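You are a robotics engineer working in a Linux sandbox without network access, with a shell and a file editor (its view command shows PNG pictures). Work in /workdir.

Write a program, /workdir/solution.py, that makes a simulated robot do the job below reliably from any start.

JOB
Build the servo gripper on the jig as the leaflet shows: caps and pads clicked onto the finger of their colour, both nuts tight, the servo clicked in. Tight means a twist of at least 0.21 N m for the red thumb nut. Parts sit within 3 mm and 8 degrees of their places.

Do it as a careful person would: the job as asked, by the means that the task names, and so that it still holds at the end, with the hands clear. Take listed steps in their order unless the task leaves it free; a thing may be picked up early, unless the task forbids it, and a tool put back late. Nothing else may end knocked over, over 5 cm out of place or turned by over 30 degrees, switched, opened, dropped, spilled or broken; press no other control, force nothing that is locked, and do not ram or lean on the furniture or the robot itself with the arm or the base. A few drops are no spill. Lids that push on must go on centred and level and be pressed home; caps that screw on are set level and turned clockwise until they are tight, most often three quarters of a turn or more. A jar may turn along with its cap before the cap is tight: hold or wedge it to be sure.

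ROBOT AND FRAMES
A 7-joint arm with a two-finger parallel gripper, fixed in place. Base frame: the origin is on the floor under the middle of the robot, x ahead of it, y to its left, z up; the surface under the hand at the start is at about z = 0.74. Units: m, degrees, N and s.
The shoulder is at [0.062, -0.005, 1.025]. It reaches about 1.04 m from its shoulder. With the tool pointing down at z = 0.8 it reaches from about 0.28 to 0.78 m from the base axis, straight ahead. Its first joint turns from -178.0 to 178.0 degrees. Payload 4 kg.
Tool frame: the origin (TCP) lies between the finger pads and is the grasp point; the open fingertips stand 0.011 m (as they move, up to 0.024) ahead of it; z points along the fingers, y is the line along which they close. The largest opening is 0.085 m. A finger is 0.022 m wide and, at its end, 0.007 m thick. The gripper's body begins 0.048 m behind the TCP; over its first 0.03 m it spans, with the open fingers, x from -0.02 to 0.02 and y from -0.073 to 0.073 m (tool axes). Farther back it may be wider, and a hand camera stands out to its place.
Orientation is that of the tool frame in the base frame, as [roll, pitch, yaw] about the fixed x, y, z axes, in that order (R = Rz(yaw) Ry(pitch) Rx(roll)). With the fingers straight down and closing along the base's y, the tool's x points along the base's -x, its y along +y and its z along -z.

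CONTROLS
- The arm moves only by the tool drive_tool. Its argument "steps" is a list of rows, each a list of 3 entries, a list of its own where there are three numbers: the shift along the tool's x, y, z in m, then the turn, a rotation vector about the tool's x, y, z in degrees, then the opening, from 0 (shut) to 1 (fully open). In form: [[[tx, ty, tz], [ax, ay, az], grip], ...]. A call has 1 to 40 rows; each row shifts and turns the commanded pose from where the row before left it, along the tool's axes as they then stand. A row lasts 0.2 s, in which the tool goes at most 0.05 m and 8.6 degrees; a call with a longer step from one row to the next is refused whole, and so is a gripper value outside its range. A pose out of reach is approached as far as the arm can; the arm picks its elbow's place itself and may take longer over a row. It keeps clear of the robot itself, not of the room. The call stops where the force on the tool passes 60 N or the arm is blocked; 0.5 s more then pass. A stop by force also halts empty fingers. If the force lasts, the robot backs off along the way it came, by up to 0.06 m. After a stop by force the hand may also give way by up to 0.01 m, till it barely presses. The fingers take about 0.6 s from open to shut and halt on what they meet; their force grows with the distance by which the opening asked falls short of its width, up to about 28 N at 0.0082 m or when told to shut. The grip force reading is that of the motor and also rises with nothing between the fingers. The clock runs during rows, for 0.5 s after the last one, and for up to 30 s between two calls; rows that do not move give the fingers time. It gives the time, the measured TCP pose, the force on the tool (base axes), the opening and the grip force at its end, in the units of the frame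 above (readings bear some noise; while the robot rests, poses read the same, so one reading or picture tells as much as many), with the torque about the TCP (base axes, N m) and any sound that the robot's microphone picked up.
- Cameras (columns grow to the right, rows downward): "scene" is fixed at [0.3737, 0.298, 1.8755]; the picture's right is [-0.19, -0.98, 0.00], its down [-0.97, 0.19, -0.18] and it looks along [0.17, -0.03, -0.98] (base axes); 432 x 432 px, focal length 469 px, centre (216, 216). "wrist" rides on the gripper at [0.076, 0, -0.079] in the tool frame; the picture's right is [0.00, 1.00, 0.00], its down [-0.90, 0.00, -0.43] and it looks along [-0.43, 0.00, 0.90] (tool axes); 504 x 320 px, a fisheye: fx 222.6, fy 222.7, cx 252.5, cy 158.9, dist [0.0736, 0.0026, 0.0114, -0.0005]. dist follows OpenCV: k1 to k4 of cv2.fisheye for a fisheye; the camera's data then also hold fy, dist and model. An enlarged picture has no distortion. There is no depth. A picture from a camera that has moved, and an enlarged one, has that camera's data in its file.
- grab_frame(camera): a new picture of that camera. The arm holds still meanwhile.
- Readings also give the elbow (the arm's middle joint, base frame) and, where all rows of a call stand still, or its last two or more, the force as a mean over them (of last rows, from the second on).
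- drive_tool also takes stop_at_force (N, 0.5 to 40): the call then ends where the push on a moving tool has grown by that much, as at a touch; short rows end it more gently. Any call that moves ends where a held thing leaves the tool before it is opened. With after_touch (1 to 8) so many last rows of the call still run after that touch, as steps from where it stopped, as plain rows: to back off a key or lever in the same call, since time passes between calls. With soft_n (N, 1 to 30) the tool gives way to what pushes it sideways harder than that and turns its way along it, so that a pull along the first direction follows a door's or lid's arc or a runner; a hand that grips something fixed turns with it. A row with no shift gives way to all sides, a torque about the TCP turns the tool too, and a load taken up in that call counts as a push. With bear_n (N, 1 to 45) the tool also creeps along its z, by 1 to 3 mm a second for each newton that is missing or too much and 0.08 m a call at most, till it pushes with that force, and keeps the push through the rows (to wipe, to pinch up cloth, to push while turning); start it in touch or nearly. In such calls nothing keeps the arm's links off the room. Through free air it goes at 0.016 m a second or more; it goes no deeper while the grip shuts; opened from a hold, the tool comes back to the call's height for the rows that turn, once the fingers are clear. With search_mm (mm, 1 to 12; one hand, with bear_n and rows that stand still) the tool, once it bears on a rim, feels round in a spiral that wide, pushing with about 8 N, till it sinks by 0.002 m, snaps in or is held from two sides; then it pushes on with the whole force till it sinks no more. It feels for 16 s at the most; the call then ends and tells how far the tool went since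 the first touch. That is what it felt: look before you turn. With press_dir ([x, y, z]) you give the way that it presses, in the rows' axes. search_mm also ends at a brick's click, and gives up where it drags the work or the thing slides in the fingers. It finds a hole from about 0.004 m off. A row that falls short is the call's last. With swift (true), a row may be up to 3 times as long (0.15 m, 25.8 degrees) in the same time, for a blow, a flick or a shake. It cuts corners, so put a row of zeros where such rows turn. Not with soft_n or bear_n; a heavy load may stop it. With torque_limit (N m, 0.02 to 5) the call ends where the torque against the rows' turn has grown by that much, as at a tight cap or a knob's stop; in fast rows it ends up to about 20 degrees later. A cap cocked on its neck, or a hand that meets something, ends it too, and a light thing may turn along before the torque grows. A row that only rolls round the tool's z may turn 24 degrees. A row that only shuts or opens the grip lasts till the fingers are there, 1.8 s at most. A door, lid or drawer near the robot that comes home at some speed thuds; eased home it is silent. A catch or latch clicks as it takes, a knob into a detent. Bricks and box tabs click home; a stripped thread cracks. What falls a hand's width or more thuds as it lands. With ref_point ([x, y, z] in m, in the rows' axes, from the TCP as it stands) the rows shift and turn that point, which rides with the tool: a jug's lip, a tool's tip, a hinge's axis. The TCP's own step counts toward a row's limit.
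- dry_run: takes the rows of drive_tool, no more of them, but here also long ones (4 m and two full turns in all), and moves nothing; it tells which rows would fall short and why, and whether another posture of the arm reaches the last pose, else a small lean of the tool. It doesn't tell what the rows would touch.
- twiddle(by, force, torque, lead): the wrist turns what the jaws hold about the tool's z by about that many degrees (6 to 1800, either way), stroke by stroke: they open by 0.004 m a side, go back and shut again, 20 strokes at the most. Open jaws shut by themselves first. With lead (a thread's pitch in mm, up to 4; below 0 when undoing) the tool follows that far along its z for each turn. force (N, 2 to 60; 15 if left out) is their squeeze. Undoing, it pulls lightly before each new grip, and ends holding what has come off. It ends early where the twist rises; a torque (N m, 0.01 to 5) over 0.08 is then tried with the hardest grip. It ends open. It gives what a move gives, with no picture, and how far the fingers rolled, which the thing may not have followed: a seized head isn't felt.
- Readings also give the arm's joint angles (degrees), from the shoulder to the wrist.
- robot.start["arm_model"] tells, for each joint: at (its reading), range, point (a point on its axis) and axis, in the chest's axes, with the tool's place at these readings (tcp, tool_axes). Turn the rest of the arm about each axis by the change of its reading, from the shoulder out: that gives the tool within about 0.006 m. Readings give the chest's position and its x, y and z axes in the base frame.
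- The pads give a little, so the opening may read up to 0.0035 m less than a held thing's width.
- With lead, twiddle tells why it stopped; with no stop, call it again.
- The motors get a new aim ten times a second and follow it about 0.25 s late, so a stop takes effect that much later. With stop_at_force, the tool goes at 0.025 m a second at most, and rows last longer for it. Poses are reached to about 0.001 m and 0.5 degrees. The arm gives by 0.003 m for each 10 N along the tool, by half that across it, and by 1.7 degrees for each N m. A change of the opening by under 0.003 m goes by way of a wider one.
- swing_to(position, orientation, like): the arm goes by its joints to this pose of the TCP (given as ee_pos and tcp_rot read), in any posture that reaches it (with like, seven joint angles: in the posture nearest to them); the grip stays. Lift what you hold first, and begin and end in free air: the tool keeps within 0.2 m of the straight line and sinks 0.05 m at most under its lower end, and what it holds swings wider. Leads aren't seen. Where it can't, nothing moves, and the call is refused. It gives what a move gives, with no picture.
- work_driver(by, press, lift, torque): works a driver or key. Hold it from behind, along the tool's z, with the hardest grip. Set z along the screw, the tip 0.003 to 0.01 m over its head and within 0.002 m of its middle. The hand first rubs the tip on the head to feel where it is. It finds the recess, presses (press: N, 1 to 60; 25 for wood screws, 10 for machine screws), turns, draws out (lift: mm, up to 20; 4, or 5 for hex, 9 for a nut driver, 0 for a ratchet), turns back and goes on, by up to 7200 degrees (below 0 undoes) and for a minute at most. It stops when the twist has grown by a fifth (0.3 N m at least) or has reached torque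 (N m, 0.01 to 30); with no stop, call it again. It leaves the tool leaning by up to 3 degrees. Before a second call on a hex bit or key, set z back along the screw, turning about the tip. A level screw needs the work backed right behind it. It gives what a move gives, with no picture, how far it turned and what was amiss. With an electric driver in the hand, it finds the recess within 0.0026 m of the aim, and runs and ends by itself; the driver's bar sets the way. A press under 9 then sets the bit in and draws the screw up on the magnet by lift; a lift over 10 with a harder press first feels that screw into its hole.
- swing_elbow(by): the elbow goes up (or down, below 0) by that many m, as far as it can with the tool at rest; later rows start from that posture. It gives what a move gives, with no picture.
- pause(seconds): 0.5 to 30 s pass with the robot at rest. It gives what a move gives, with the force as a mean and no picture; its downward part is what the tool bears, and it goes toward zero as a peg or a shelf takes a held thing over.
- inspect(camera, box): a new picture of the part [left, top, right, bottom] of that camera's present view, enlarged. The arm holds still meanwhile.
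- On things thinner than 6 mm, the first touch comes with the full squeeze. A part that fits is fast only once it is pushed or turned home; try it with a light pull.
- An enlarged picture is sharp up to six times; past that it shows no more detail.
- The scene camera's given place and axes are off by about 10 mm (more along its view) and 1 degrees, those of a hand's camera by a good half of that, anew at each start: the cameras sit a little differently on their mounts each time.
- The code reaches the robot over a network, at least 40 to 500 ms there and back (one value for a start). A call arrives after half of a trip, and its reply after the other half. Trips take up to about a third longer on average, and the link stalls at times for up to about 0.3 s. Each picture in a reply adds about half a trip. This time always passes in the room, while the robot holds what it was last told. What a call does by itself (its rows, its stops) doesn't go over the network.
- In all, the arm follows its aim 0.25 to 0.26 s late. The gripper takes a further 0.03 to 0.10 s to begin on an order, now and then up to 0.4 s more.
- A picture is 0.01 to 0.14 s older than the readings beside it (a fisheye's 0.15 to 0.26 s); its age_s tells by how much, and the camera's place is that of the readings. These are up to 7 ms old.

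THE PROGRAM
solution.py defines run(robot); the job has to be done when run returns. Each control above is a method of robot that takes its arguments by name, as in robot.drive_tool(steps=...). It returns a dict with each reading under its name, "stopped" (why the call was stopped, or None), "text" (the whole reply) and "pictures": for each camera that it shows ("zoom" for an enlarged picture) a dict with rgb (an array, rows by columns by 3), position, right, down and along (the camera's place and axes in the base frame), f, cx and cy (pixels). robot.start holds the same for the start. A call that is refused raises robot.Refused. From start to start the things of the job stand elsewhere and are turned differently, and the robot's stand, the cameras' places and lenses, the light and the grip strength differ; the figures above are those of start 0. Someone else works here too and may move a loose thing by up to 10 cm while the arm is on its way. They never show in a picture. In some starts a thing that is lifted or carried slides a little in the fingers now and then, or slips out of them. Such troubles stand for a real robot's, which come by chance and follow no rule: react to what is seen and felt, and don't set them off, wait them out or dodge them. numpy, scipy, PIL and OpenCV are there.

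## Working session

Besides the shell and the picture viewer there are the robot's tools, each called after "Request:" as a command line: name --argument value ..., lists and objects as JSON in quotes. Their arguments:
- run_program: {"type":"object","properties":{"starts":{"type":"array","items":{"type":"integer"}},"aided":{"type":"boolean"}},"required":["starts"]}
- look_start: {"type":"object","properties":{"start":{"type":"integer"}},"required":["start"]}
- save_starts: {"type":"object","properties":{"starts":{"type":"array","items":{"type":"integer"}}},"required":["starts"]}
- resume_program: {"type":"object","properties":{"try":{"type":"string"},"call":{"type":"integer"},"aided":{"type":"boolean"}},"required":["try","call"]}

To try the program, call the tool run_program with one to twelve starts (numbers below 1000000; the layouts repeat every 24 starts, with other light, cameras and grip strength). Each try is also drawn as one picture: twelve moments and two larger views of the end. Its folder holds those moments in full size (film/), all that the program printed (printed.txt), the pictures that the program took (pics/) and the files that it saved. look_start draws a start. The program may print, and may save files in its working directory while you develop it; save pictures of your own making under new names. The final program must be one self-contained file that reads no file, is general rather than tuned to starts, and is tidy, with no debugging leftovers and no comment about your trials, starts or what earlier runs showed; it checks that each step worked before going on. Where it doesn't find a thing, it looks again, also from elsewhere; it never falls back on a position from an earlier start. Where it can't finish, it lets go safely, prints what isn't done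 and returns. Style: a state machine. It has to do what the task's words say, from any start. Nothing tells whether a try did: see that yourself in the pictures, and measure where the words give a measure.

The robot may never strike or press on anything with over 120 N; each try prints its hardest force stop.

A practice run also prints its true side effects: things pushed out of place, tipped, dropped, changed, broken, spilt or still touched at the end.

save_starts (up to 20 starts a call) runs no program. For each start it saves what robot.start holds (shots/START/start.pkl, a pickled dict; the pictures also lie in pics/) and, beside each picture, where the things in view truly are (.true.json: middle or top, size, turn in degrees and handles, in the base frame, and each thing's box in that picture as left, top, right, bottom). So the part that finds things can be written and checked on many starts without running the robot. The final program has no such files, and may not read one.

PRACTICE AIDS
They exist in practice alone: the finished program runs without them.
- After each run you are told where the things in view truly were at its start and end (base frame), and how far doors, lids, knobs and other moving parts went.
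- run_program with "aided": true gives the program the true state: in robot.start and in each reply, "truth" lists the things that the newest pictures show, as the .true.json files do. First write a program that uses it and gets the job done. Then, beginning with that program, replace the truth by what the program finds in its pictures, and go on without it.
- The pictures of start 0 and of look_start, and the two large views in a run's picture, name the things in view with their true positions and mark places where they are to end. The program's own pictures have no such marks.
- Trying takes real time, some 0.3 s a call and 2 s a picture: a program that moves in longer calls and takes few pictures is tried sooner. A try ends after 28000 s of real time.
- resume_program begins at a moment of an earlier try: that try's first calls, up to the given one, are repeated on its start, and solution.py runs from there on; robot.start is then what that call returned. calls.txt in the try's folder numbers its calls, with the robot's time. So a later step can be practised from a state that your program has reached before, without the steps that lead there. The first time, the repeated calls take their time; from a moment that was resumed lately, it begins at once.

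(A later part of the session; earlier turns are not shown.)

Request:
run_program --starts '[1,2,5,7,8,9,10,11]'

```text
start 1: the program ran to its end; ended at 3624 s after 1662 calls; force stops 0; side effects: none; picture: runs/014_start1/film.png
truly, at the start (base frame, m): black palm plate middle [0.225, 0.515, 0.759], turned -47.0 degrees; orange finger middle [0.444, 0.188, 0.754], turned -45.0 degrees; orange gear arm middle [0.52, 0.311, 0.745], turned -63.0 degrees; white link middle [0.647, 0.372, 0.745], turned 101.0 degrees; green finger middle [0.067, 0.655, 0.754], turned -43.0 degrees; green gear arm middle [0.348, 0.681, 0.745], turned -153.0 degrees; white link middle [0.304, 0.805, 0.745], turned 146.0 degrees; brass pinion middle [0.599, 0.153, 0.749], turned 61.0 degrees; blue cover plate middle [0.14, 0.591, 0.747], turned -56.0 degrees; metal spacer middle [0.417, 0.277, 0.746], turned -51.0 degrees; metal spacer middle [0.583, 0.089, 0.746], turned 131.0 degrees; orange retaining cap middle [0.654, 0.115, 0.747], turned -90.0 degrees; orange fingertip pad middle [0.234, 0.317, 0.75], turned -111.0 degrees; green retaining cap middle [0.396, 0.232, 0.747], turned -109.0 degrees; green retaining cap middle [0.542, 0.178, 0.747], turned 143.0 degrees; green fingertip pad middle [0.515, 0.142, 0.75], turned -19.0 degrees
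truly, at the end (base frame, m): black palm plate middle [0.364, 0.392, 0.767], turned -45.0 degrees; orange finger middle [0.468, 0.408, 0.762], turned -45.0 degrees; orange gear arm middle [0.396, 0.363, 0.764], turned -45.0 degrees; white link middle [0.37, 0.469, 0.764], turned 110.0 degrees; green finger middle [0.38, 0.496, 0.762], turned -45.0 degrees; green gear arm middle [0.335, 0.425, 0.764], turned -45.0 degrees; white link middle [0.441, 0.399, 0.764], turned -20.0 degrees; blue cover plate middle [0.364, 0.393, 0.777], turned -45.0 degrees; orange retaining cap middle [0.471, 0.387, 0.776], turned 122.0 degrees; orange retaining cap middle [0.68, 0.114, 0.748], turned -170.0 degrees; orange fingertip pad middle [0.494, 0.458, 0.769], turned -45.0 degrees; green retaining cap middle [0.467, 0.259, 0.748], turned -18.0 degrees; green retaining cap middle [0.359, 0.5, 0.776], turned -173.0 degrees; green fingertip pad middle [0.43, 0.522, 0.769], turned -45.0 degrees; red thumb nut middle [0.42, 0.449, 0.786], turned 139.0 degrees; red thumb nut middle [0.307, 0.336, 0.786], turned 78.0 degrees
0.3 -0.1 -0.4] Tz -0.02 g85.3 at[678 189 852] q7 133 stops so far: 2
   #1636 3578s pause F[0.5 0.7 0.2] Tz 0.00 g85.3 at[678 189 853] q7 133 stops so far: 2
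   #1638 3581s d4 F[0.6 0.7 -0.4] Tz 0.00 g38.2 rel[-0.9 -0.5 -74.6 0.0 -0.1 0.2] q7 131 stops so far: 2
   #1639 3584s d11 F[-0.1 0.8 -0.1] Tz 0.02 g38.2 rel[-0.5 -1.1 -22.9 0.0 -0.1 0.1] q7 130 stops so far: 2
   #1640 3585s d2 F[0.7 -0.8 0.0] Tz 0.00 g38.2 rel[0.4 0.1 -24.7 0.0 -0.1 0.1] q7 130 stops so far: 2
   #1641 3588s d10 F[0.1 -0.5 -0.3] Tz 0.03 g38.2 rel[-0.4 0.2 0.1 0.0 -0.1 0.1] q7 130 stops so far: 2
   #1642 3589s d1 F[-0.1 -0.1 -1.1] Tz -0.02 g27.9 rel[-0.3 0.2 -0.0 0.0 -0.1 0.2] q7 130 stops so far: 2
   #1643 3591s d4 F[0.7 0.3 -0.5] Tz 0.00 g27.9 rel[0.8 0.3 -31.3 0.0 -0.1 0.1] q7 130 stops so far: 2
   #1644 3595s d18 F[-0.6 -0.4 -1.5] Tz 0.01 g27.9 at[350 369 836] q7 15 stops so far: 2
   #1645 3597s pause F[-0.5 -0.3 -1.3] Tz -0.02 g27.9 at[350 369 835] q7 15 stops so far: 2
   #1647 3599s d4 F[-0.2 -0.9 0.0] Tz 0.03 g27.9 rel[1.3 1.1 -8.2 0.1 -0.1 -0.1] q7 15 stops so far: 2
   #1648 3600s d1 F[0.0 0.1 -0.6] Tz 0.01 g27.9 rel[0.3 -0.2 -8.2 0.1 -0.1 -0.2] q7 15 stops so far: 2
   #1649 3602s d5 F[1.3 -0.5 3.0] Tz 0.04 g27.9 rel[0.4 -0.6 -4.0 -0.0 -0.1 0.3] q7 15 stops so far: 2
   #1650 3604s d5 F[-0.1 -0.2 -0.8] Tz 0.02 g27.9 rel[-0.2 -0.8 -18.8 0.1 -0.0 0.4] q7 14 stops so far: 2
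   #1651 3606s pause F[0.5 -0.9 -0.5] Tz 0.01 g27.9 at[352 370 836] q7 14 stops so far: 2
   #1653 3608s d4 F[0.4 -0.8 0.0] Tz -0.03 g27.9 rel[0.3 -0.0 -7.8 0.0 -0.0 0.4] q7 15 stops so far: 2
   #1654 3610s d5 F[0.8 0.6 -1.7] Tz 0.02 g27.9 rel[0.1 -0.7 -3.0 0.0 -0.0 0.3] q7 15 stops so far: 2
   #1655 3612s d3 F[-0.4 0.1 2.4] Tz -0.01 g27.9 rel[0.2 -0.6 0.6 -0.1 0.3 0.3] q7 15 heard: snap / stops so far: 2
   #1656 3614s d6 F[-2.0 -4.3 18.8] Tz 0.07 g27.9 rel[0.2 -0.6 0.7 -0.1 0.3 0.3] q7 15 stops so far: 2
   #1657 3615s d4 F[0.5 0.1 0.7] Tz 0.02 g27.9 rel[0.2 -0.6 0.6 -0.1 0.3 0.3] q7 15 stops so far: 2
   #1658 3616s d1 F[0.3 -0.6 0.3] Tz 0.00 g38.0 rel[0.4 -0.6 0.6 -0.1 0.3 0.3] q7 15 stops so far: 2
   #1659 3619s d6 F[0.2 -0.3 -0.2] Tz -0.01 g38.0 rel[-1.1 -0.8 -58.8 -0.1 0.3 0.3] q7 12 stops so far: 2
   #1660 3620s d1 F[0.3 0.7 1.1] Tz -0.01 g85.0 at[352 370 876] q7 12 stops so far: 2
    19 servo @1634: insert insert
   #1662 3623s d9 F[0.1 -0.1 -0.6] Tz 0.01 g85.0 at[331 352 1030] q7 10 stops so far: 2
The gripper is built.
    20 end @1661: finish
END done 20 calls 1662 pics 269 real 5434

start 2: the program ran to its end; ended at 4113 s after 1829 calls; force stops 0; side effects: none; picture: runs/014_start2/film.png
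truly, at the start (base frame, m): black palm plate middle [0.372, 0.352, 0.759], turned -38.0 degrees; orange finger middle [0.585, 0.048, 0.754], turned -63.0 degrees; orange gear arm middle [0.711, 0.19, 0.745], turned -45.0 degrees; white link middle [0.94, 0.107, 0.745], turned 11.0 degrees; green finger middle [0.2, 0.503, 0.754], turned 163.0 degrees; green gear arm middle [0.482, 0.469, 0.745], turned -78.0 degrees; white link middle [0.457, 0.66, 0.745], turned -8.0 degrees; brass pinion middle [0.738, 0.079, 0.749], turned 136.0 degrees; blue cover plate middle [0.328, 0.468, 0.747], turned -42.0 degrees; metal spacer middle [0.684, 0.124, 0.746], turned 19.0 degrees; metal spacer middle [0.78, -0.006, 0.746], turned 141.0 degrees; orange retaining cap middle [0.719, 0.029, 0.747], turned -90.0 degrees; orange retaining cap middle [0.818, 0.019, 0.747], turned -92.0 degrees; orange fingertip pad middle [0.792, 0.144, 0.75], turned -153.0 degrees; green retaining cap middle [0.641, -0.015, 0.747], turned 39.0 degrees; green retaining cap middle [0.623, -0.092, 0.747], turned -62.0 degrees
truly, at the end (base frame, m): black palm plate middle [0.505, 0.251, 0.767], turned -45.0 degrees; orange finger middle [0.609, 0.267, 0.762], turned -45.0 degrees; orange gear arm middle [0.538, 0.222, 0.764], turned -45.0 degrees; white link middle [0.582, 0.258, 0.764], turned -20.0 degrees; green finger middle [0.521, 0.355, 0.762], turned -45.0 degrees; green gear arm middle [0.476, 0.284, 0.764], turned -45.0 degrees; white link middle [0.512, 0.328, 0.764], turned 110.0 degrees; blue cover plate middle [0.506, 0.251, 0.776], turned -45.0 degrees; metal spacer middle [0.658, 0.205, 0.746], turned 56.0 degrees; orange retaining cap middle [0.584, 0.012, 0.748], turned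 -48.0 degrees; orange retaining cap middle [0.613, 0.246, 0.776], turned -69.0 degrees; orange fingertip pad middle [0.566, 0.078, 0.75], turned -134.0 degrees; green retaining cap middle [0.682, 0.07, 0.748], turned -173.0 degrees; green retaining cap middle [0.409, 0.369, 0.748], turned -174.0 degrees; green fingertip pad middle [0.571, 0.381, 0.769], turned -45.0 degrees; red thumb nut middle [0.562, 0.308, 0.786], turned -71.0 degrees
  #711 1534s d1 F[0.5 -0.1 0.4] Tz 0.02 g0.0 at[614 111 799] q7 33 stopped in row 1: the held thing left the tool; the commanded pose is now the measured one
    10 green cap @681: lost <1.53 178d z14> rescue lost <1.49 178d z13> rescue park unwind <1.13 178d z13> rescue park unwind <1.16 176d z13> rescue park unwind <1.28 178d z11> rescue park unwind <1.16 177d z12> rescue park unwind <1.16 176d z13> rescue park unwind <1.30 177d z12> rescue park unwind <1.16 179d z12> rescue park unwind <1.16 174d z13> rescue give_up(the green cap can't be taken and fitted)
    11 green cap @893: lost <1.13 177d z40> rescue park unwind <1.47 178d z14> rescue park unwind <1.12 165d z12> rescue park unwind <1.30 177d z12> rescue park unwind <1.19 169d z12> rescue park unwind <1.11 175d z13> rescue park unwind <1.15 171d z12> rescue park unwind <1.16 168d z13> rescue park unwind <1.17 169d z12> rescue park unwind <1.18 169d z12> rescue give_up(the green cap can't be taken and fitted)
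    12 orange cap @1110: lost <1.38 178d z12> rescue park unwind <1.40 178d z14> rescue park unwind <1.20 165d z13> rescue park unwind <1.27 166d z12> rescue park unwind <1.23 167d z13> rescue park unwind <1.23 168d z13> rescue park unwind <1.22 165d z13> rescue park unwind <1.38 178d z11> rescue park unwind <1.46 179d z14> rescue park unwind <1.19 170d z13> rescue give_up(the orange cap can't be taken and fitted)
    13 orange cap @1327: park insert
    14 spacer @1361: lost <0.89 7d z-0> park insert
    15 spacer @1422: search <0.45 124d z17> rescue recover(the fallen spacer can't be gripped) <0.43 70d z17> rescue <0.43 70d z17> rescue <0.36 71d z18> rescue <0.45 121d z18> rescue recover(the fallen spacer can't be gripped) <0.50 95d z15> rescue recover(the fallen spacer can't be gripped) <0.50 122d z19> rescue recover(the fallen spacer can't be gripped) <0.44 123d z22> rescue recover(the fallen spacer can't be gripped) <0.36 128d z19> rescue recover(the fallen spacer can't be gripped) <0.43 75d z14> rescue <0.32 123d z18> search <0.42 64d z12> rescue give_up(the spacer can't be taken and fitted)
    16 cover @1568: insert
    17 thumb nut @1592: lost <1.03 88d z13> rescue park <1.29 1d z-1> insert screw
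    18 thumb nut @1686: park lost <1.31 1d z-1> insert screw
   #1825 4106s d1 F[-0.9 0.1 0.2] Tz 0.00 g38.2 rel[0.3 -0.5 0.0 -0.1 -0.1 -0.2] q7 23 heard: pop
    19 servo @1782: lost <0.77 2d z-0> insert
The gripper is built.
    20 end @1828: finish
END done 20 calls 1829 pics 289 real 6364

start 5: the program ran to its end; ended at 312 s after 162 calls; force stops 0; side effects: none; picture: runs/014_start5/film.png
truly, at the start (base frame, m): black palm plate middle [0.183, 0.471, 0.759], turned -36.0 degrees; orange finger middle [0.442, 0.219, 0.754], turned -45.0 degrees; orange gear arm middle [0.566, 0.341, 0.745], turned -50.0 degrees; white link middle [0.631, 0.153, 0.745], turned 35.0 degrees; green finger middle [0.008, 0.591, 0.754], turned 152.0 degrees; green gear arm middle [0.305, 0.668, 0.745], turned 143.0 degrees; white link middle [0.145, 0.66, 0.745], turned 11.0 degrees; brass pinion middle [0.713, 0.291, 0.749], turned 37.0 degrees; blue cover plate middle [0.279, 0.801, 0.747], turned 134.0 degrees; metal spacer middle [0.54, 0.117, 0.746], turned -132.0 degrees; metal spacer middle [0.654, 0.344, 0.746], turned -121.0 degrees; orange retaining cap middle [0.213, 0.374, 0.747], turned -44.0 degrees; orange retaining cap middle [0.708, 0.176, 0.747], turned -5.0 degrees; orange fingertip pad middle [0.332, 0.212, 0.75], turned -70.0 degrees; green retaining cap middle [0.636, 0.287, 0.747], turned 166.0 degrees; green retaining cap middle [0.553, 0.077, 0.747], turned -157.0 degrees
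truly, at the end (base frame, m): black palm plate middle [0.364, 0.392, 0.767], turned -45.0 degrees; orange finger middle [0.442, 0.219, 0.754], turned -45.0 degrees; orange gear arm middle [0.566, 0.341, 0.745], turned -50.0 degrees; white link middle [0.631, 0.153, 0.745], turned 35.0 degrees; green finger middle [0.305, 0.529, 0.758], turned 89.0 degrees; green gear arm middle [0.305, 0.668, 0.745], turned 143.0 degrees; white link middle [0.145, 0.66, 0.745], turned 11.0 degrees; brass pinion middle [0.713, 0.291, 0.749], turned 37.0 degrees; blue cover plate middle [0.279, 0.801, 0.747], turned 134.0 degrees; metal spacer middle [0.54, 0.117, 0.746], turned -132.0 degrees; metal spacer middle [0.654, 0.344, 0.746], turned -121.0 degrees; orange retaining cap middle [0.213, 0.374, 0.747], turned -44.0 degrees; orange retaining cap middle [0.708, 0.176, 0.747], turned -5.0 degrees; orange fingertip pad middle [0.332, 0.212, 0.75], turned -70.0 degrees; green retaining cap middle [0.636, 0.287, 0.747], turned 166.0 degrees; green retaining cap middle [0.553, 0.077, 0.747], turned -157.0 degrees
    find_jig calibrate survey
    0 palm @37: lost <0.93 0d z8> rescue park <1.41 0d z-1> insert
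Stopped: no green finger is found that the hand can take. Not fitted: green finger, orange finger, green gear arm, orange gear arm, pinion, link, link, green pad, orange pad, green cap, green cap, orange cap, orange cap, spacer, spacer, cover, thumb nut, thumb nut, servo.
    1 green finger @106: lost <-0.01 5d z15> search search search <0.24 73d z31> search <0.06 56d z24> search give_up(no green finger is found that the hand can take)
END done 1 calls 162 pics 39 real 534

start 7: the program ran to its end; ended at 3073 s after 1412 calls; force stops 0; side effects: gr cap on the floor; picture: runs/014_start7/film.png
truly, at the start (base frame, m): black palm plate middle [0.206, 0.45, 0.759], turned -45.0 degrees; orange finger middle [0.44, 0.24, 0.754], turned -54.0 degrees; orange gear arm middle [0.559, 0.358, 0.745], turned -122.0 degrees; white link middle [0.613, 0.03, 0.745], turned -97.0 degrees; green finger middle [0.008, 0.589, 0.754], turned -118.0 degrees; green gear arm middle [0.27, 0.624, 0.745], turned 59.0 degrees; white link middle [0.282, 0.768, 0.745], turned 144.0 degrees; brass pinion middle [0.551, 0.06, 0.749], turned -59.0 degrees; blue cover plate middle [0.145, 0.522, 0.747], turned -47.0 degrees; metal spacer middle [0.553, 0.187, 0.746], turned 113.0 degrees; metal spacer middle [0.467, 0.123, 0.746], turned -40.0 degrees; orange retaining cap middle [0.236, 0.331, 0.747], turned 40.0 degrees; orange retaining cap middle [0.537, 0.122, 0.747], turned 132.0 degrees; orange fingertip pad middle [0.788, 0.328, 0.75], turned 65.0 degrees; green retaining cap middle [0.606, 0.134, 0.747], turned 124.0 degrees; green retaining cap middle [0.493, 0.16, 0.747], turned 73.0 degrees
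truly, at the end (base frame, m): black palm plate middle [0.364, 0.393, 0.767], turned -45.0 degrees; orange finger middle [0.468, 0.408, 0.762], turned -45.0 degrees; orange gear arm middle [0.396, 0.364, 0.764], turned -45.0 degrees; white link middle [0.371, 0.47, 0.764], turned 110.0 degrees; green finger middle [0.38, 0.496, 0.762], turned -45.0 degrees; green gear arm middle [0.335, 0.426, 0.764], turned -45.0 degrees; white link middle [0.441, 0.399, 0.764], turned -20.0 degrees; blue cover plate middle [0.364, 0.393, 0.777], turned -45.0 degrees; metal spacer middle [0.322, 0.317, 0.764], turned 70.0 degrees; orange retaining cap middle [0.501, 0.232, 0.748], turned 68.0 degrees; orange fingertip pad middle [0.494, 0.458, 0.769], turned -44.0 degrees; green retaining cap middle [0.36, 0.5, 0.776], turned 171.0 degrees; green retaining cap middle [0.457, 0.273, 0.748], turned 69.0 degrees; green fingertip pad middle [0.43, 0.523, 0.769], turned -45.0 degrees; red thumb nut middle [0.421, 0.449, 0.786], turned 171.0 degrees; red thumb nut middle [0.307, 0.336, 0.786], turned -8.0 degrees
nd <1.16 167d z12> rescue park unwind <1.14 164d z12> rescue park unwind <1.15 169d z13> rescue park unwind <1.16 157d z13> rescue park unwind <1.14 167d z13> rescue park unwind <1.45 179d z14> rescue park unwind <1.14 160d z13> rescue park unwind <1.14 163d z12> rescue give_up(the green cap can't be taken and fitted)
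    11 green cap @633: insert
   #667 1349s d2 F[-0.3 0.7 -0.8] Tz -0.01 g36.0 at[327 344 833] q7 4 heard: thud
   #668 1350s d1 F[0.3 -0.1 -0.1] Tz -0.01 g36.0 at[327 344 834] q7 4 heard: thud
    12 orange cap @656: lost <0.16 136d z24> <0.16 134d z22> search search search <-0.05 77d z6> search <0.04 117d z30> <0.18 171d z29> <0.14 113d z23> search give_up(no orange cap is found that the hand can take)
   REFUSED swing_to it found no way there; nothing moved
   REFUSED swing_to it found no way there; nothing moved
   REFUSED swing_to it found no way there; nothing moved
    13 orange cap @738: lost <1.13 176d z12> rescue park unwind <1.25 167d z13> rescue park unwind recover(the arm can't get back to its usual posture) unwind <1.22 163d z14> rescue park unwind <1.26 168d z13> rescue park unwind <1.22 166d z13> rescue park unwind recover(the arm can't get back to its usual posture) unwind recover(the arm can't get back to its usual posture) unwind <1.25 163d z13> rescue park unwind <1.25 169d z13> rescue park unwind <1.22 163d z13> rescue park unwind <1.25 168d z13> rescue park unwind <1.21 169d z13> rescue give_up(the orange cap can't be taken and fitted)
    14 spacer @962: lost <0.96 3d z-0> insert
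    15 spacer @1006: lost <0.07 56d z27> <0.18 61d z11> <0.38 76d z11> rescue recover(the fallen spacer can't be gripped) <0.39 56d z6> rescue recover(the fallen spacer can't be gripped) <0.36 58d z7> rescue recover(the fallen spacer can't be gripped) <0.42 76d z11> rescue recover(the fallen spacer can't be gripped) <0.44 76d z11> rescue recover(the fallen spacer can't be gripped) <0.34 53d z7> search <0.24 67d z11> <0.38 59d z20> rescue <0.44 65d z13> rescue recover(the fallen spacer can't be gripped) <0.46 68d z22> rescue <0.46 61d z12> rescue recover(the fallen spacer can't be gripped) <0.44 68d z21> rescue give_up(the spacer can't be taken and fitted)
    16 cover @1173: insert
    17 thumb nut @1194: insert screw
    18 thumb nut @1246: lost <1.34 1d z-0> insert screw
    19 servo @1329: park lost <0.85 59d z29> rescue park unwind <0.87 0d z-1> insert
The gripper is built.
    20 end @1411: finish
END done 20 calls 1412 pics 240 real 4861

start 8: the program ran to its end; ended at 4340 s after 2115 calls; force stops 0; side effects: none; picture: runs/014_start8/film.png
truly, at the start (base frame, m): black palm plate middle [0.272, 0.386, 0.759], turned -41.0 degrees; orange finger middle [0.496, 0.157, 0.754], turned -52.0 degrees; orange gear arm middle [0.668, 0.318, 0.745], turned -3.0 degrees; white link middle [0.649, -0.086, 0.745], turned 109.0 degrees; green finger middle [0.134, 0.547, 0.754], turned 111.0 degrees; green gear arm middle [0.369, 0.547, 0.745], turned 148.0 degrees; white link middle [0.329, 0.659, 0.745], turned -94.0 degrees; brass pinion middle [0.631, 0.155, 0.749], turned -139.0 degrees; blue cover plate middle [0.207, 0.473, 0.747], turned -49.0 degrees; metal spacer middle [0.721, 0.135, 0.746], turned -144.0 degrees; metal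 spacer middle [0.561, 0.249, 0.746], turned 125.0 degrees; orange retaining cap middle [0.396, 0.151, 0.747], turned -175.0 degrees; orange retaining cap middle [0.823, 0.079, 0.747], turned 75.0 degrees; orange fingertip pad middle [0.721, 0.218, 0.75], turned 93.0 degrees; green retaining cap middle [0.608, 0.098, 0.747], turned 65.0 degrees; green retaining cap middle [0.603, 0.263, 0.747], turned 104.0 degrees
truly, at the end (base frame, m): black palm plate middle [0.435, 0.322, 0.767], turned -45.0 degrees; orange finger middle [0.539, 0.338, 0.762], turned -45.0 degrees; orange gear arm middle [0.468, 0.293, 0.764], turned -45.0 degrees; white link middle [0.512, 0.329, 0.764], turned 160.0 degrees; green finger middle [0.45, 0.426, 0.762], turned -45.0 degrees; green gear arm middle [0.406, 0.355, 0.764], turned -45.0 degrees; white link middle [0.441, 0.399, 0.764], turned 110.0 degrees; blue cover plate middle [0.435, 0.322, 0.777], turned -45.0 degrees; orange retaining cap middle [0.478, 0.152, 0.748], turned -120.0 degrees; orange retaining cap middle [0.625, 0.203, 0.747], turned 90.0 degrees; orange fingertip pad middle [0.565, 0.388, 0.769], turned -46.0 degrees; green retaining cap middle [0.495, 0.307, 0.756], turned -60.0 degrees; green retaining cap middle [0.346, 0.448, 0.748], turned -164.0 degrees; green fingertip pad middle [0.5, 0.452, 0.769], turned 135.0 degrees; red thumb nut middle [0.491, 0.379, 0.786], turned -131.0 degrees; red thumb nut middle [0.378, 0.265, 0.786], turned -130.0 degrees
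rescue park unwind <1.32 178d z12> rescue park unwind <1.53 178d z14> rescue park unwind <1.32 177d z12> rescue park unwind <1.19 163d z13> rescue give_up(the green cap can't be taken and fitted)
    11 green cap @919: lost <1.19 162d z13> rescue park unwind <1.17 164d z13> rescue park unwind <1.17 161d z13> rescue park unwind <1.17 166d z12> rescue park unwind <1.17 168d z13> rescue park unwind <1.32 178d z12> rescue park unwind <1.52 179d z14> rescue park unwind <1.14 164d z13> rescue park unwind <1.15 163d z13> rescue park unwind <1.14 170d z13> rescue give_up(the green cap can't be taken and fitted)
    12 orange cap @1132: lost <1.44 179d z12> rescue park unwind <1.53 179d z14> rescue park unwind <1.22 165d z13> rescue park unwind <1.21 165d z13> rescue park unwind <1.55 180d z14> rescue park unwind <1.21 167d z13> rescue park unwind <1.22 166d z13> rescue park unwind <1.56 179d z14> rescue park unwind <1.22 159d z13> rescue park unwind <1.25 166d z13> rescue give_up(the orange cap can't be taken and fitted)
    13 orange cap @1349: park lost <1.43 180d z12> rescue park unwind <1.55 179d z14> rescue park unwind <1.13 174d z13> rescue park unwind <1.37 179d z12> rescue park unwind <1.52 178d z14> rescue park unwind <1.39 180d z12> rescue park unwind <1.54 179d z14> rescue park unwind <1.13 175d z13> rescue park unwind <1.39 178d z12> rescue give_up(the orange cap can't be taken and fitted)
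    14 spacer @1555: lost <0.22 75d z13> <0.20 123d z38> <0.40 70d z11> rescue recover(the fallen spacer can't be gripped) <0.41 69d z13> rescue recover(the fallen spacer can't be gripped) <0.28 59d z16> search <0.16 75d z16> <0.18 63d z22> search <0.23 123d z38> search <0.17 59d z30> search search give_up(no spacer is found that the hand can take)
    15 spacer @1665: lost <0.95 7d z-0> insert
   #1802 3732s d3 F[-0.4 -0.8 10.2] Tz 0.02 g56.4 rel[-1.0 0.9 0.6 0.1 0.4 0.3] q7 -4 the tool went since the first touch: [0.0, -0.0012, -0.0119]
    16 cover @1711: lost <0.85 16d z37> rescue park <1.68 0d z-1> insert insert insert insert
    17 thumb nut @1807: lost <1.01 0d z38> rescue park <1.32 0d z-0> insert screw
    18 thumb nut @1905: lost <1.32 1d z-0> insert screw
    19 servo @1983: search <0.05 137d z17> <0.01 120d z17> <0.08 135d z18> search <-0.01 9d z-12> search <-0.01 28d z-12> search <0.06 147d z22> search search <0.05 175d z30> search <-0.05 114d z4> park unwind insert
The gripper is built.
    20 end @2114: finish
END done 20 calls 2115 pics 370 real 6830

start 9: the program ran to its end; ended at 3454 s after 1670 calls; force stops 0; side effects: none; picture: runs/014_start9/film.png
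truly, at the start (base frame, m): black palm plate middle [0.293, 0.355, 0.759], turned -44.0 degrees; orange finger middle [0.573, 0.115, 0.754], turned 136.0 degrees; orange gear arm middle [0.727, 0.219, 0.745], turned -35.0 degrees; white link middle [0.897, 0.203, 0.745], turned 45.0 degrees; green finger middle [0.377, 0.688, 0.754], turned 53.0 degrees; green gear arm middle [0.421, 0.488, 0.745], turned -31.0 degrees; white link middle [0.356, 0.582, 0.745], turned -39.0 degrees; brass pinion middle [0.673, 0.391, 0.749], turned 165.0 degrees; blue cover plate middle [0.249, 0.491, 0.747], turned -61.0 degrees; metal spacer middle [0.627, 0.227, 0.746], turned 73.0 degrees; metal spacer middle [0.806, 0.172, 0.746], turned -15.0 degrees; orange retaining cap middle [0.444, 0.068, 0.747], turned 7.0 degrees; orange retaining cap middle [0.719, 0.129, 0.747], turned 45.0 degrees; orange fingertip pad middle [0.639, 0.012, 0.75], turned -139.0 degrees; green retaining cap middle [0.706, 0.022, 0.747], turned -145.0 degrees; green retaining cap middle [0.817, 0.116, 0.747], turned -1.0 degrees
truly, at the end (base frame, m): orange finger middle [0.574, 0.302, 0.762], turned -45.0 degrees; orange gear arm middle [0.502, 0.257, 0.764], turned -45.0 degrees; white link middle [0.547, 0.293, 0.764], turned 160.0 degrees; green finger middle [0.486, 0.39, 0.762], turned -45.0 degrees; green gear arm middle [0.441, 0.319, 0.764], turned -46.0 degrees; white link middle [0.477, 0.363, 0.764], turned -71.0 degrees; blue cover plate middle [0.47, 0.286, 0.777], turned -45.0 degrees; orange retaining cap middle [0.65, 0.169, 0.747], turned -17.0 degrees; orange retaining cap middle [0.578, 0.282, 0.776], turned 60.0 degrees; orange fingertip pad middle [0.6, 0.352, 0.769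], turned 135.0 degrees; green retaining cap middle [0.527, 0.128, 0.748], turned 16.0 degrees; green retaining cap middle [0.466, 0.394, 0.776], turned 32.0 degrees; green fingertip pad middle [0.536, 0.416, 0.769], turned -45.0 degrees; red thumb nut middle [0.414, 0.23, 0.786], turned -8.0 degrees; red thumb nut middle [0.526, 0.343, 0.786], turned 47.0 degrees; gripper servo middle [0.458, 0.263, 0.798], turned -45.0 degrees
    find_jig calibrate survey
    0 palm @37: lost <0.89 1d z8> rescue park <1.38 0d z-1> insert
    1 green finger @101: park insert
    2 orange finger @136: lost <1.27 6d z8> rescue park <1.30 1d z-1> insert
    3 green gear arm @202: insert
    4 orange gear arm @223: lost <1.21 1d z18> rescue park <1.57 1d z-0> insert
    5 pinion @285: park insert
    6 link @321: insert
    7 link @341: park lost <1.43 0d z0> insert
    8 green pad @402: lost <1.34 88d z7> rescue park unwind <1.14 175d z20> rescue park unwind <0.87 94d z14> rescue park <1.16 179d z20> rescue park unwind <1.06 91d z14> rescue park unwind <1.04 117d z16> rescue park unwind <1.39 90d z8> rescue park unwind <1.18 1d z-0> insert
    9 orange pad @598: lost <1.30 178d z20> rescue park unwind <0.93 93d z14> rescue park <1.18 175d z20> rescue park unwind <1.09 90d z13> rescue park unwind <1.23 0d z0> insert
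   REFUSED swing_to it found no way there; nothing moved
    10 green cap @731: lost <1.18 165d z13> rescue park unwind <1.16 165d z13> rescue park unwind <1.15 158d z13> rescue park unwind <1.15 157d z13> rescue park unwind <1.14 166d z13> rescue park unwind <1.16 165d z13> rescue park unwind <1.17 165d z13> rescue park unwind recover(the arm can't get back to its usual posture) unwind <1.16 158d z12> rescue park unwind <1.14 166d z12> rescue park <1.21 177d z13> rescue give_up(the green cap can't be taken and fitted)
    11 green cap @948: park insert
    12 orange cap @983: lost <1.42 180d z20> rescue park unwind <1.59 178d z14> rescue park unwind <1.16 176d z13> rescue park unwind <1.40 178d z12> rescue park unwind <1.59 179d z14> rescue park unwind <1.39 178d z12> rescue park unwind <1.57 179d z14> rescue park unwind <1.16 173d z13> rescue park unwind <1.28 173d z14> rescue park unwind <1.61 179d z14> rescue give_up(the orange cap can't be taken and fitted)
    13 orange cap @1198: insert
    14 spacer @1219: lost <0.16 57d z13> <0.17 62d z24> <0.21 59d z7> search search <0.33 68d z25> search <0.71 3d z18> rescue park <0.97 7d z-0> insert
    15 spacer @1332: park insert
    16 cover @1369: lost <1.69 1d z-1> insert
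    17 thumb nut @1418: insert screw
    18 thumb nut @1471: lost <0.93 135d z56> rescue park <1.15 2d z-1> insert screw
    19 servo @1572: park lost <0.22 145d z45> <0.21 164d z18> <0.53 65d z29> rescue park <0.85 2d z-0> insert
The gripper is built.
    20 end @1669: finish
END done 20 calls 1670 pics 259 real 5288

start 10: the program ran to its end; ended at 5597 s after 2505 calls; force stops 0; side effects: none; picture: runs/014_start10/film.png
truly, at the start (base frame, m): black palm plate middle [0.366, 0.282, 0.759], turned -95.0 degrees; orange finger middle [0.293, 0.125, 0.754], turned 176.0 degrees; orange gear arm middle [0.543, -0.08, 0.745], turned -98.0 degrees; white link middle [0.629, -0.004, 0.745], turned -75.0 degrees; green finger middle [0.335, 0.539, 0.754], turned -7.0 degrees; green gear arm middle [0.571, 0.345, 0.745], turned 130.0 degrees; white link middle [0.461, 0.474, 0.745], turned -1.0 degrees; brass pinion middle [0.303, -0.083, 0.749], turned 78.0 degrees; blue cover plate middle [0.375, 0.377, 0.747], turned -81.0 degrees; metal spacer middle [0.605, -0.318, 0.746], turned -118.0 degrees; metal spacer middle [0.435, 0.004, 0.746], turned -178.0 degrees; orange retaining cap middle [0.454, -0.325, 0.747], turned 86.0 degrees; orange retaining cap middle [0.707, -0.213, 0.747], turned 123.0 degrees; orange fingertip pad middle [0.29, -0.013, 0.75], turned -17.0 degrees; green retaining cap middle [0.384, -0.279, 0.747], turned -13.0 degrees; green retaining cap middle [0.373, -0.003, 0.747], turned -177.0 degrees
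truly, at the end (base frame, m): black palm plate middle [0.435, 0.12, 0.767], turned -90.0 degrees; orange finger middle [0.519, 0.057, 0.762], turned -90.0 degrees; orange gear arm middle [0.438, 0.076, 0.764], turned -91.0 degrees; white link middle [0.494, 0.17, 0.764], turned 65.0 degrees; green finger middle [0.519, 0.182, 0.762], turned -90.0 degrees; green gear arm middle [0.437, 0.163, 0.764], turned -90.0 degrees; white link middle [0.494, 0.07, 0.764], turned -66.0 degrees; brass pinion middle [0.4, 0.112, 0.768], turned -128.0 degrees; blue cover plate middle [0.439, 0.101, 0.784], turned -76.0 degrees; metal spacer middle [0.422, 0.046, 0.756], turned -166.0 degrees; metal spacer middle [0.435, 0.004, 0.746], turned -178.0 degrees; orange retaining cap middle [0.487, -0.118, 0.747], turned 98.0 degrees; orange retaining cap middle [0.555, -0.126, 0.748], turned -155.0 degrees; orange fingertip pad middle [0.553, -0.048, 0.75], turned -146.0 degrees; green retaining cap middle [0.465, 0.284, 0.747], turned -80.0 degrees; green retaining cap middle [0.541, 0.274, 0.747], turned 31.0 degrees
2 g28.2 at[355 118 829] q7 2 hardest press of base, trunk or arm so far: 69 N / stops so far: 1
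   #2493 5579s d4 F[-0.3 0.5 1.1] Tz -0.03 g28.2 rel[-0.6 0.9 -13.5 0.1 0.1 0.0] q7 3 hardest press of base, trunk or arm so far: 69 N / stops so far: 1 / STOP4
   #2494 5580s d3 F[0.2 0.1 -0.2] Tz -0.03 g28.2 rel[0.1 1.6 -18.9 0.1 0.1 0.1] q7 3 hardest press of base, trunk or arm so far: 69 N / stops so far: 1
   #2495 5582s pause F[0.0 -0.2 0.5] Tz 0.04 g28.2 at[356 118 828] q7 3 hardest press of base, trunk or arm so far: 69 N / stops so far: 1
   #2497 5585s d5 F[-0.4 0.4 2.1] Tz 0.02 g28.2 rel[0.6 0.6 -12.9 -0.1 -0.5 0.1] q7 3 hardest press of base, trunk or arm so far: 69 N / stops so far: 1 / STOP5
   #2498 5586s d3 F[0.4 0.0 0.2] Tz 0.03 g28.2 rel[0.2 -0.7 -19.1 -0.1 -0.6 0.1] q7 3 hardest press of base, trunk or arm so far: 69 N / stops so far: 1
   #2499 5587s pause F[-0.5 -0.1 0.3] Tz -0.01 g28.2 at[354 120 828] q7 3 hardest press of base, trunk or arm so far: 69 N / stops so far: 1
   #2501 5590s d5 F[0.6 0.2 2.1] Tz -0.01 g28.2 rel[0.3 -1.0 -13.0 0.0 -0.3 -0.2] q7 3 hardest press of base, trunk or arm so far: 69 N / stops so far: 1 / STOP5
   #2502 5592s d3 F[-0.2 0.7 -0.1] Tz -0.01 g28.2 rel[1.2 -1.1 -19.3 0.0 -0.3 -0.2] q7 3 hardest press of base, trunk or arm so far: 69 N / stops so far: 1
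   #2503 5593s d18 F[0.6 -1.2 1.1] Tz 0.03 g28.2 at[353 120 822] q7 3 hardest press of base, trunk or arm so far: 69 N / stops so far: 1 / STOP4
   #2504 5595s d1 F[0.9 0.4 -0.1] Tz 0.02 g38.3 at[353 120 822] q7 3 hardest press of base, trunk or arm so far: 69 N / stops so far: 1
   #2505 5597s d9 F[-0.8 0.5 1.2] Tz -0.04 g38.3 at[353 120 929] q7 7 hardest press of base, trunk or arm so far: 69 N / stops so far: 1
Stopped: the thumb nut doesn't go in. Not fitted: thumb nut, servo.
    18 thumb nut @2206: lost unwind <1.44 179d z15> rescue park unwind <0.94 3d z-0> insert insert insert insert recover(the thumb nut doesn't go in) park insert insert insert insert recover(the thumb nut doesn't go in) park insert insert insert recover(the thumb nut has slid too far in the fingers) park insert insert insert insert recover(the thumb nut doesn't go in) park insert insert insert insert recover(the thumb nut doesn't go in) park insert insert insert insert recover(the thumb nut doesn't go in) park insert insert insert insert recover(the thumb nut doesn't go in) park insert insert insert insert give_up(the thumb nut doesn't go in)
END done 18 calls 2505 pics 390 real 7683

start 11: the program ran to its end; ended at 539 s after 232 calls; force stops 0; side effects: none; picture: runs/014_start11/film.png
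truly, at the start (base frame, m): black palm plate middle [0.291, 0.491, 0.759], turned -54.0 degrees; orange finger middle [0.497, 0.202, 0.754], turned -41.0 degrees; orange gear arm middle [0.628, 0.31, 0.745], turned -54.0 degrees; white link middle [0.774, 0.192, 0.745], turned 86.0 degrees; green finger middle [0.116, 0.607, 0.754], turned -83.0 degrees; green gear arm middle [0.403, 0.639, 0.745], turned 111.0 degrees; white link middle [0.211, 0.717, 0.745], turned 168.0 degrees; brass pinion middle [0.849, 0.26, 0.749], turned -16.0 degrees; blue cover plate middle [0.208, 0.535, 0.747], turned -44.0 degrees; metal spacer middle [0.676, 0.168, 0.746], turned 48.0 degrees; metal spacer middle [0.604, 0.394, 0.746], turned -84.0 degrees; orange retaining cap middle [0.623, 0.205, 0.747], turned -26.0 degrees; orange retaining cap middle [0.643, 0.138, 0.747], turned 170.0 degrees; orange fingertip pad middle [0.514, 0.128, 0.75], turned 63.0 degrees; green retaining cap middle [0.688, 0.211, 0.747], turned -29.0 degrees; green retaining cap middle [0.454, 0.248, 0.747], turned 31.0 degrees
truly, at the end (base frame, m): black palm plate middle [0.375, 0.552, 0.759], turned -32.0 degrees; orange finger middle [0.497, 0.202, 0.754], turned -41.0 degrees; orange gear arm middle [0.628, 0.31, 0.745], turned -54.0 degrees; white link middle [0.774, 0.192, 0.745], turned 86.0 degrees; green finger middle [0.116, 0.607, 0.754], turned -83.0 degrees; green gear arm middle [0.462, 0.657, 0.745], turned 174.0 degrees; white link middle [0.211, 0.717, 0.745], turned 168.0 degrees; brass pinion middle [0.849, 0.26, 0.749], turned -16.0 degrees; blue cover plate middle [0.208, 0.535, 0.747], turned -44.0 degrees; metal spacer middle [0.676, 0.168, 0.746], turned 48.0 degrees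; metal spacer middle [0.604, 0.394, 0.746], turned -84.0 degrees; orange retaining cap middle [0.623, 0.205, 0.747], turned -26.0 degrees; orange retaining cap middle [0.643, 0.138, 0.747], turned 170.0 degrees; orange fingertip pad middle [0.514, 0.128, 0.75], turned 63.0 degrees; green retaining cap middle [0.688, 0.211, 0.747], turned -29.0 degrees; green fingertip pad middle [0.721, 0.13, 0.75], turned -60.0 degrees
    find_jig calibrate survey
Stopped: the palm can't be taken and fitted. Not fitted: palm, green finger, orange finger, green gear arm, orange gear arm, pinion, link, link, green pad, orange pad, green cap, green cap, orange cap, orange cap, spacer, spacer, cover, thumb nut, thumb nut, servo.
    0 palm @37: lost <1.27 173d z12> rescue park unwind <0.98 148d z28> rescue park unwind <0.62 156d z48> rescue <1.27 177d z15> rescue park unwind <0.87 173d z35> rescue <1.34 175d z14> rescue park unwind <0.78 169d z32> rescue <1.28 176d z5> rescue park unwind <0.80 164d z29> rescue <1.29 180d z9> rescue give_up(the palm can't be taken and fitted)
END done 0 calls 232 pics 45 real 823
```

```bash
cd /workdir && ls && wc -l src/*.py dev/*.py && cat build.sh dev/opt.py && nproc
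```

```text
build.sh
dev
mont.py
pics
runs
shots
solution.py
src
start0
tmp
   162 src/a_base.py
   230 src/b_parts.py
   185 src/c_arm.py
   147 src/d_cam.py
   111 src/e_jig.py
   280 src/f_see.py
   105 src/g_bench.py
   128 src/g_fallen.py
   306 src/h_plan.py
   416 src/i_build.py
    35 dev/bundle.py
    49 dev/collect.py
     9 dev/ed.py
    51 dev/fitjig.py
    31 dev/geo.py
    42 dev/lib.py
     2 dev/opt.py
    10 dev/pics.py
    61 dev/ringfit.py
    15 dev/show.py
    26 dev/t1.py
    34 dev/t2.py
   135 dev/trace.py
    91 dev/xlib.py
  2661 total
#!/bin/bash
# usage: build.sh [extra files appended after the sources]
cd /workdir; cat src/[a-z]_*.py "$@" > solution.py; python3 -c "import ast;ast.parse(open('solution.py').read())"
STATES='find_jig calibrate survey search look_round examine rescue unwind choose approach pick park carry_over align insert click screw tighten release check finish lost recover give_up'.split()
OPT.update(stress=0.8,chars=110)
2
```

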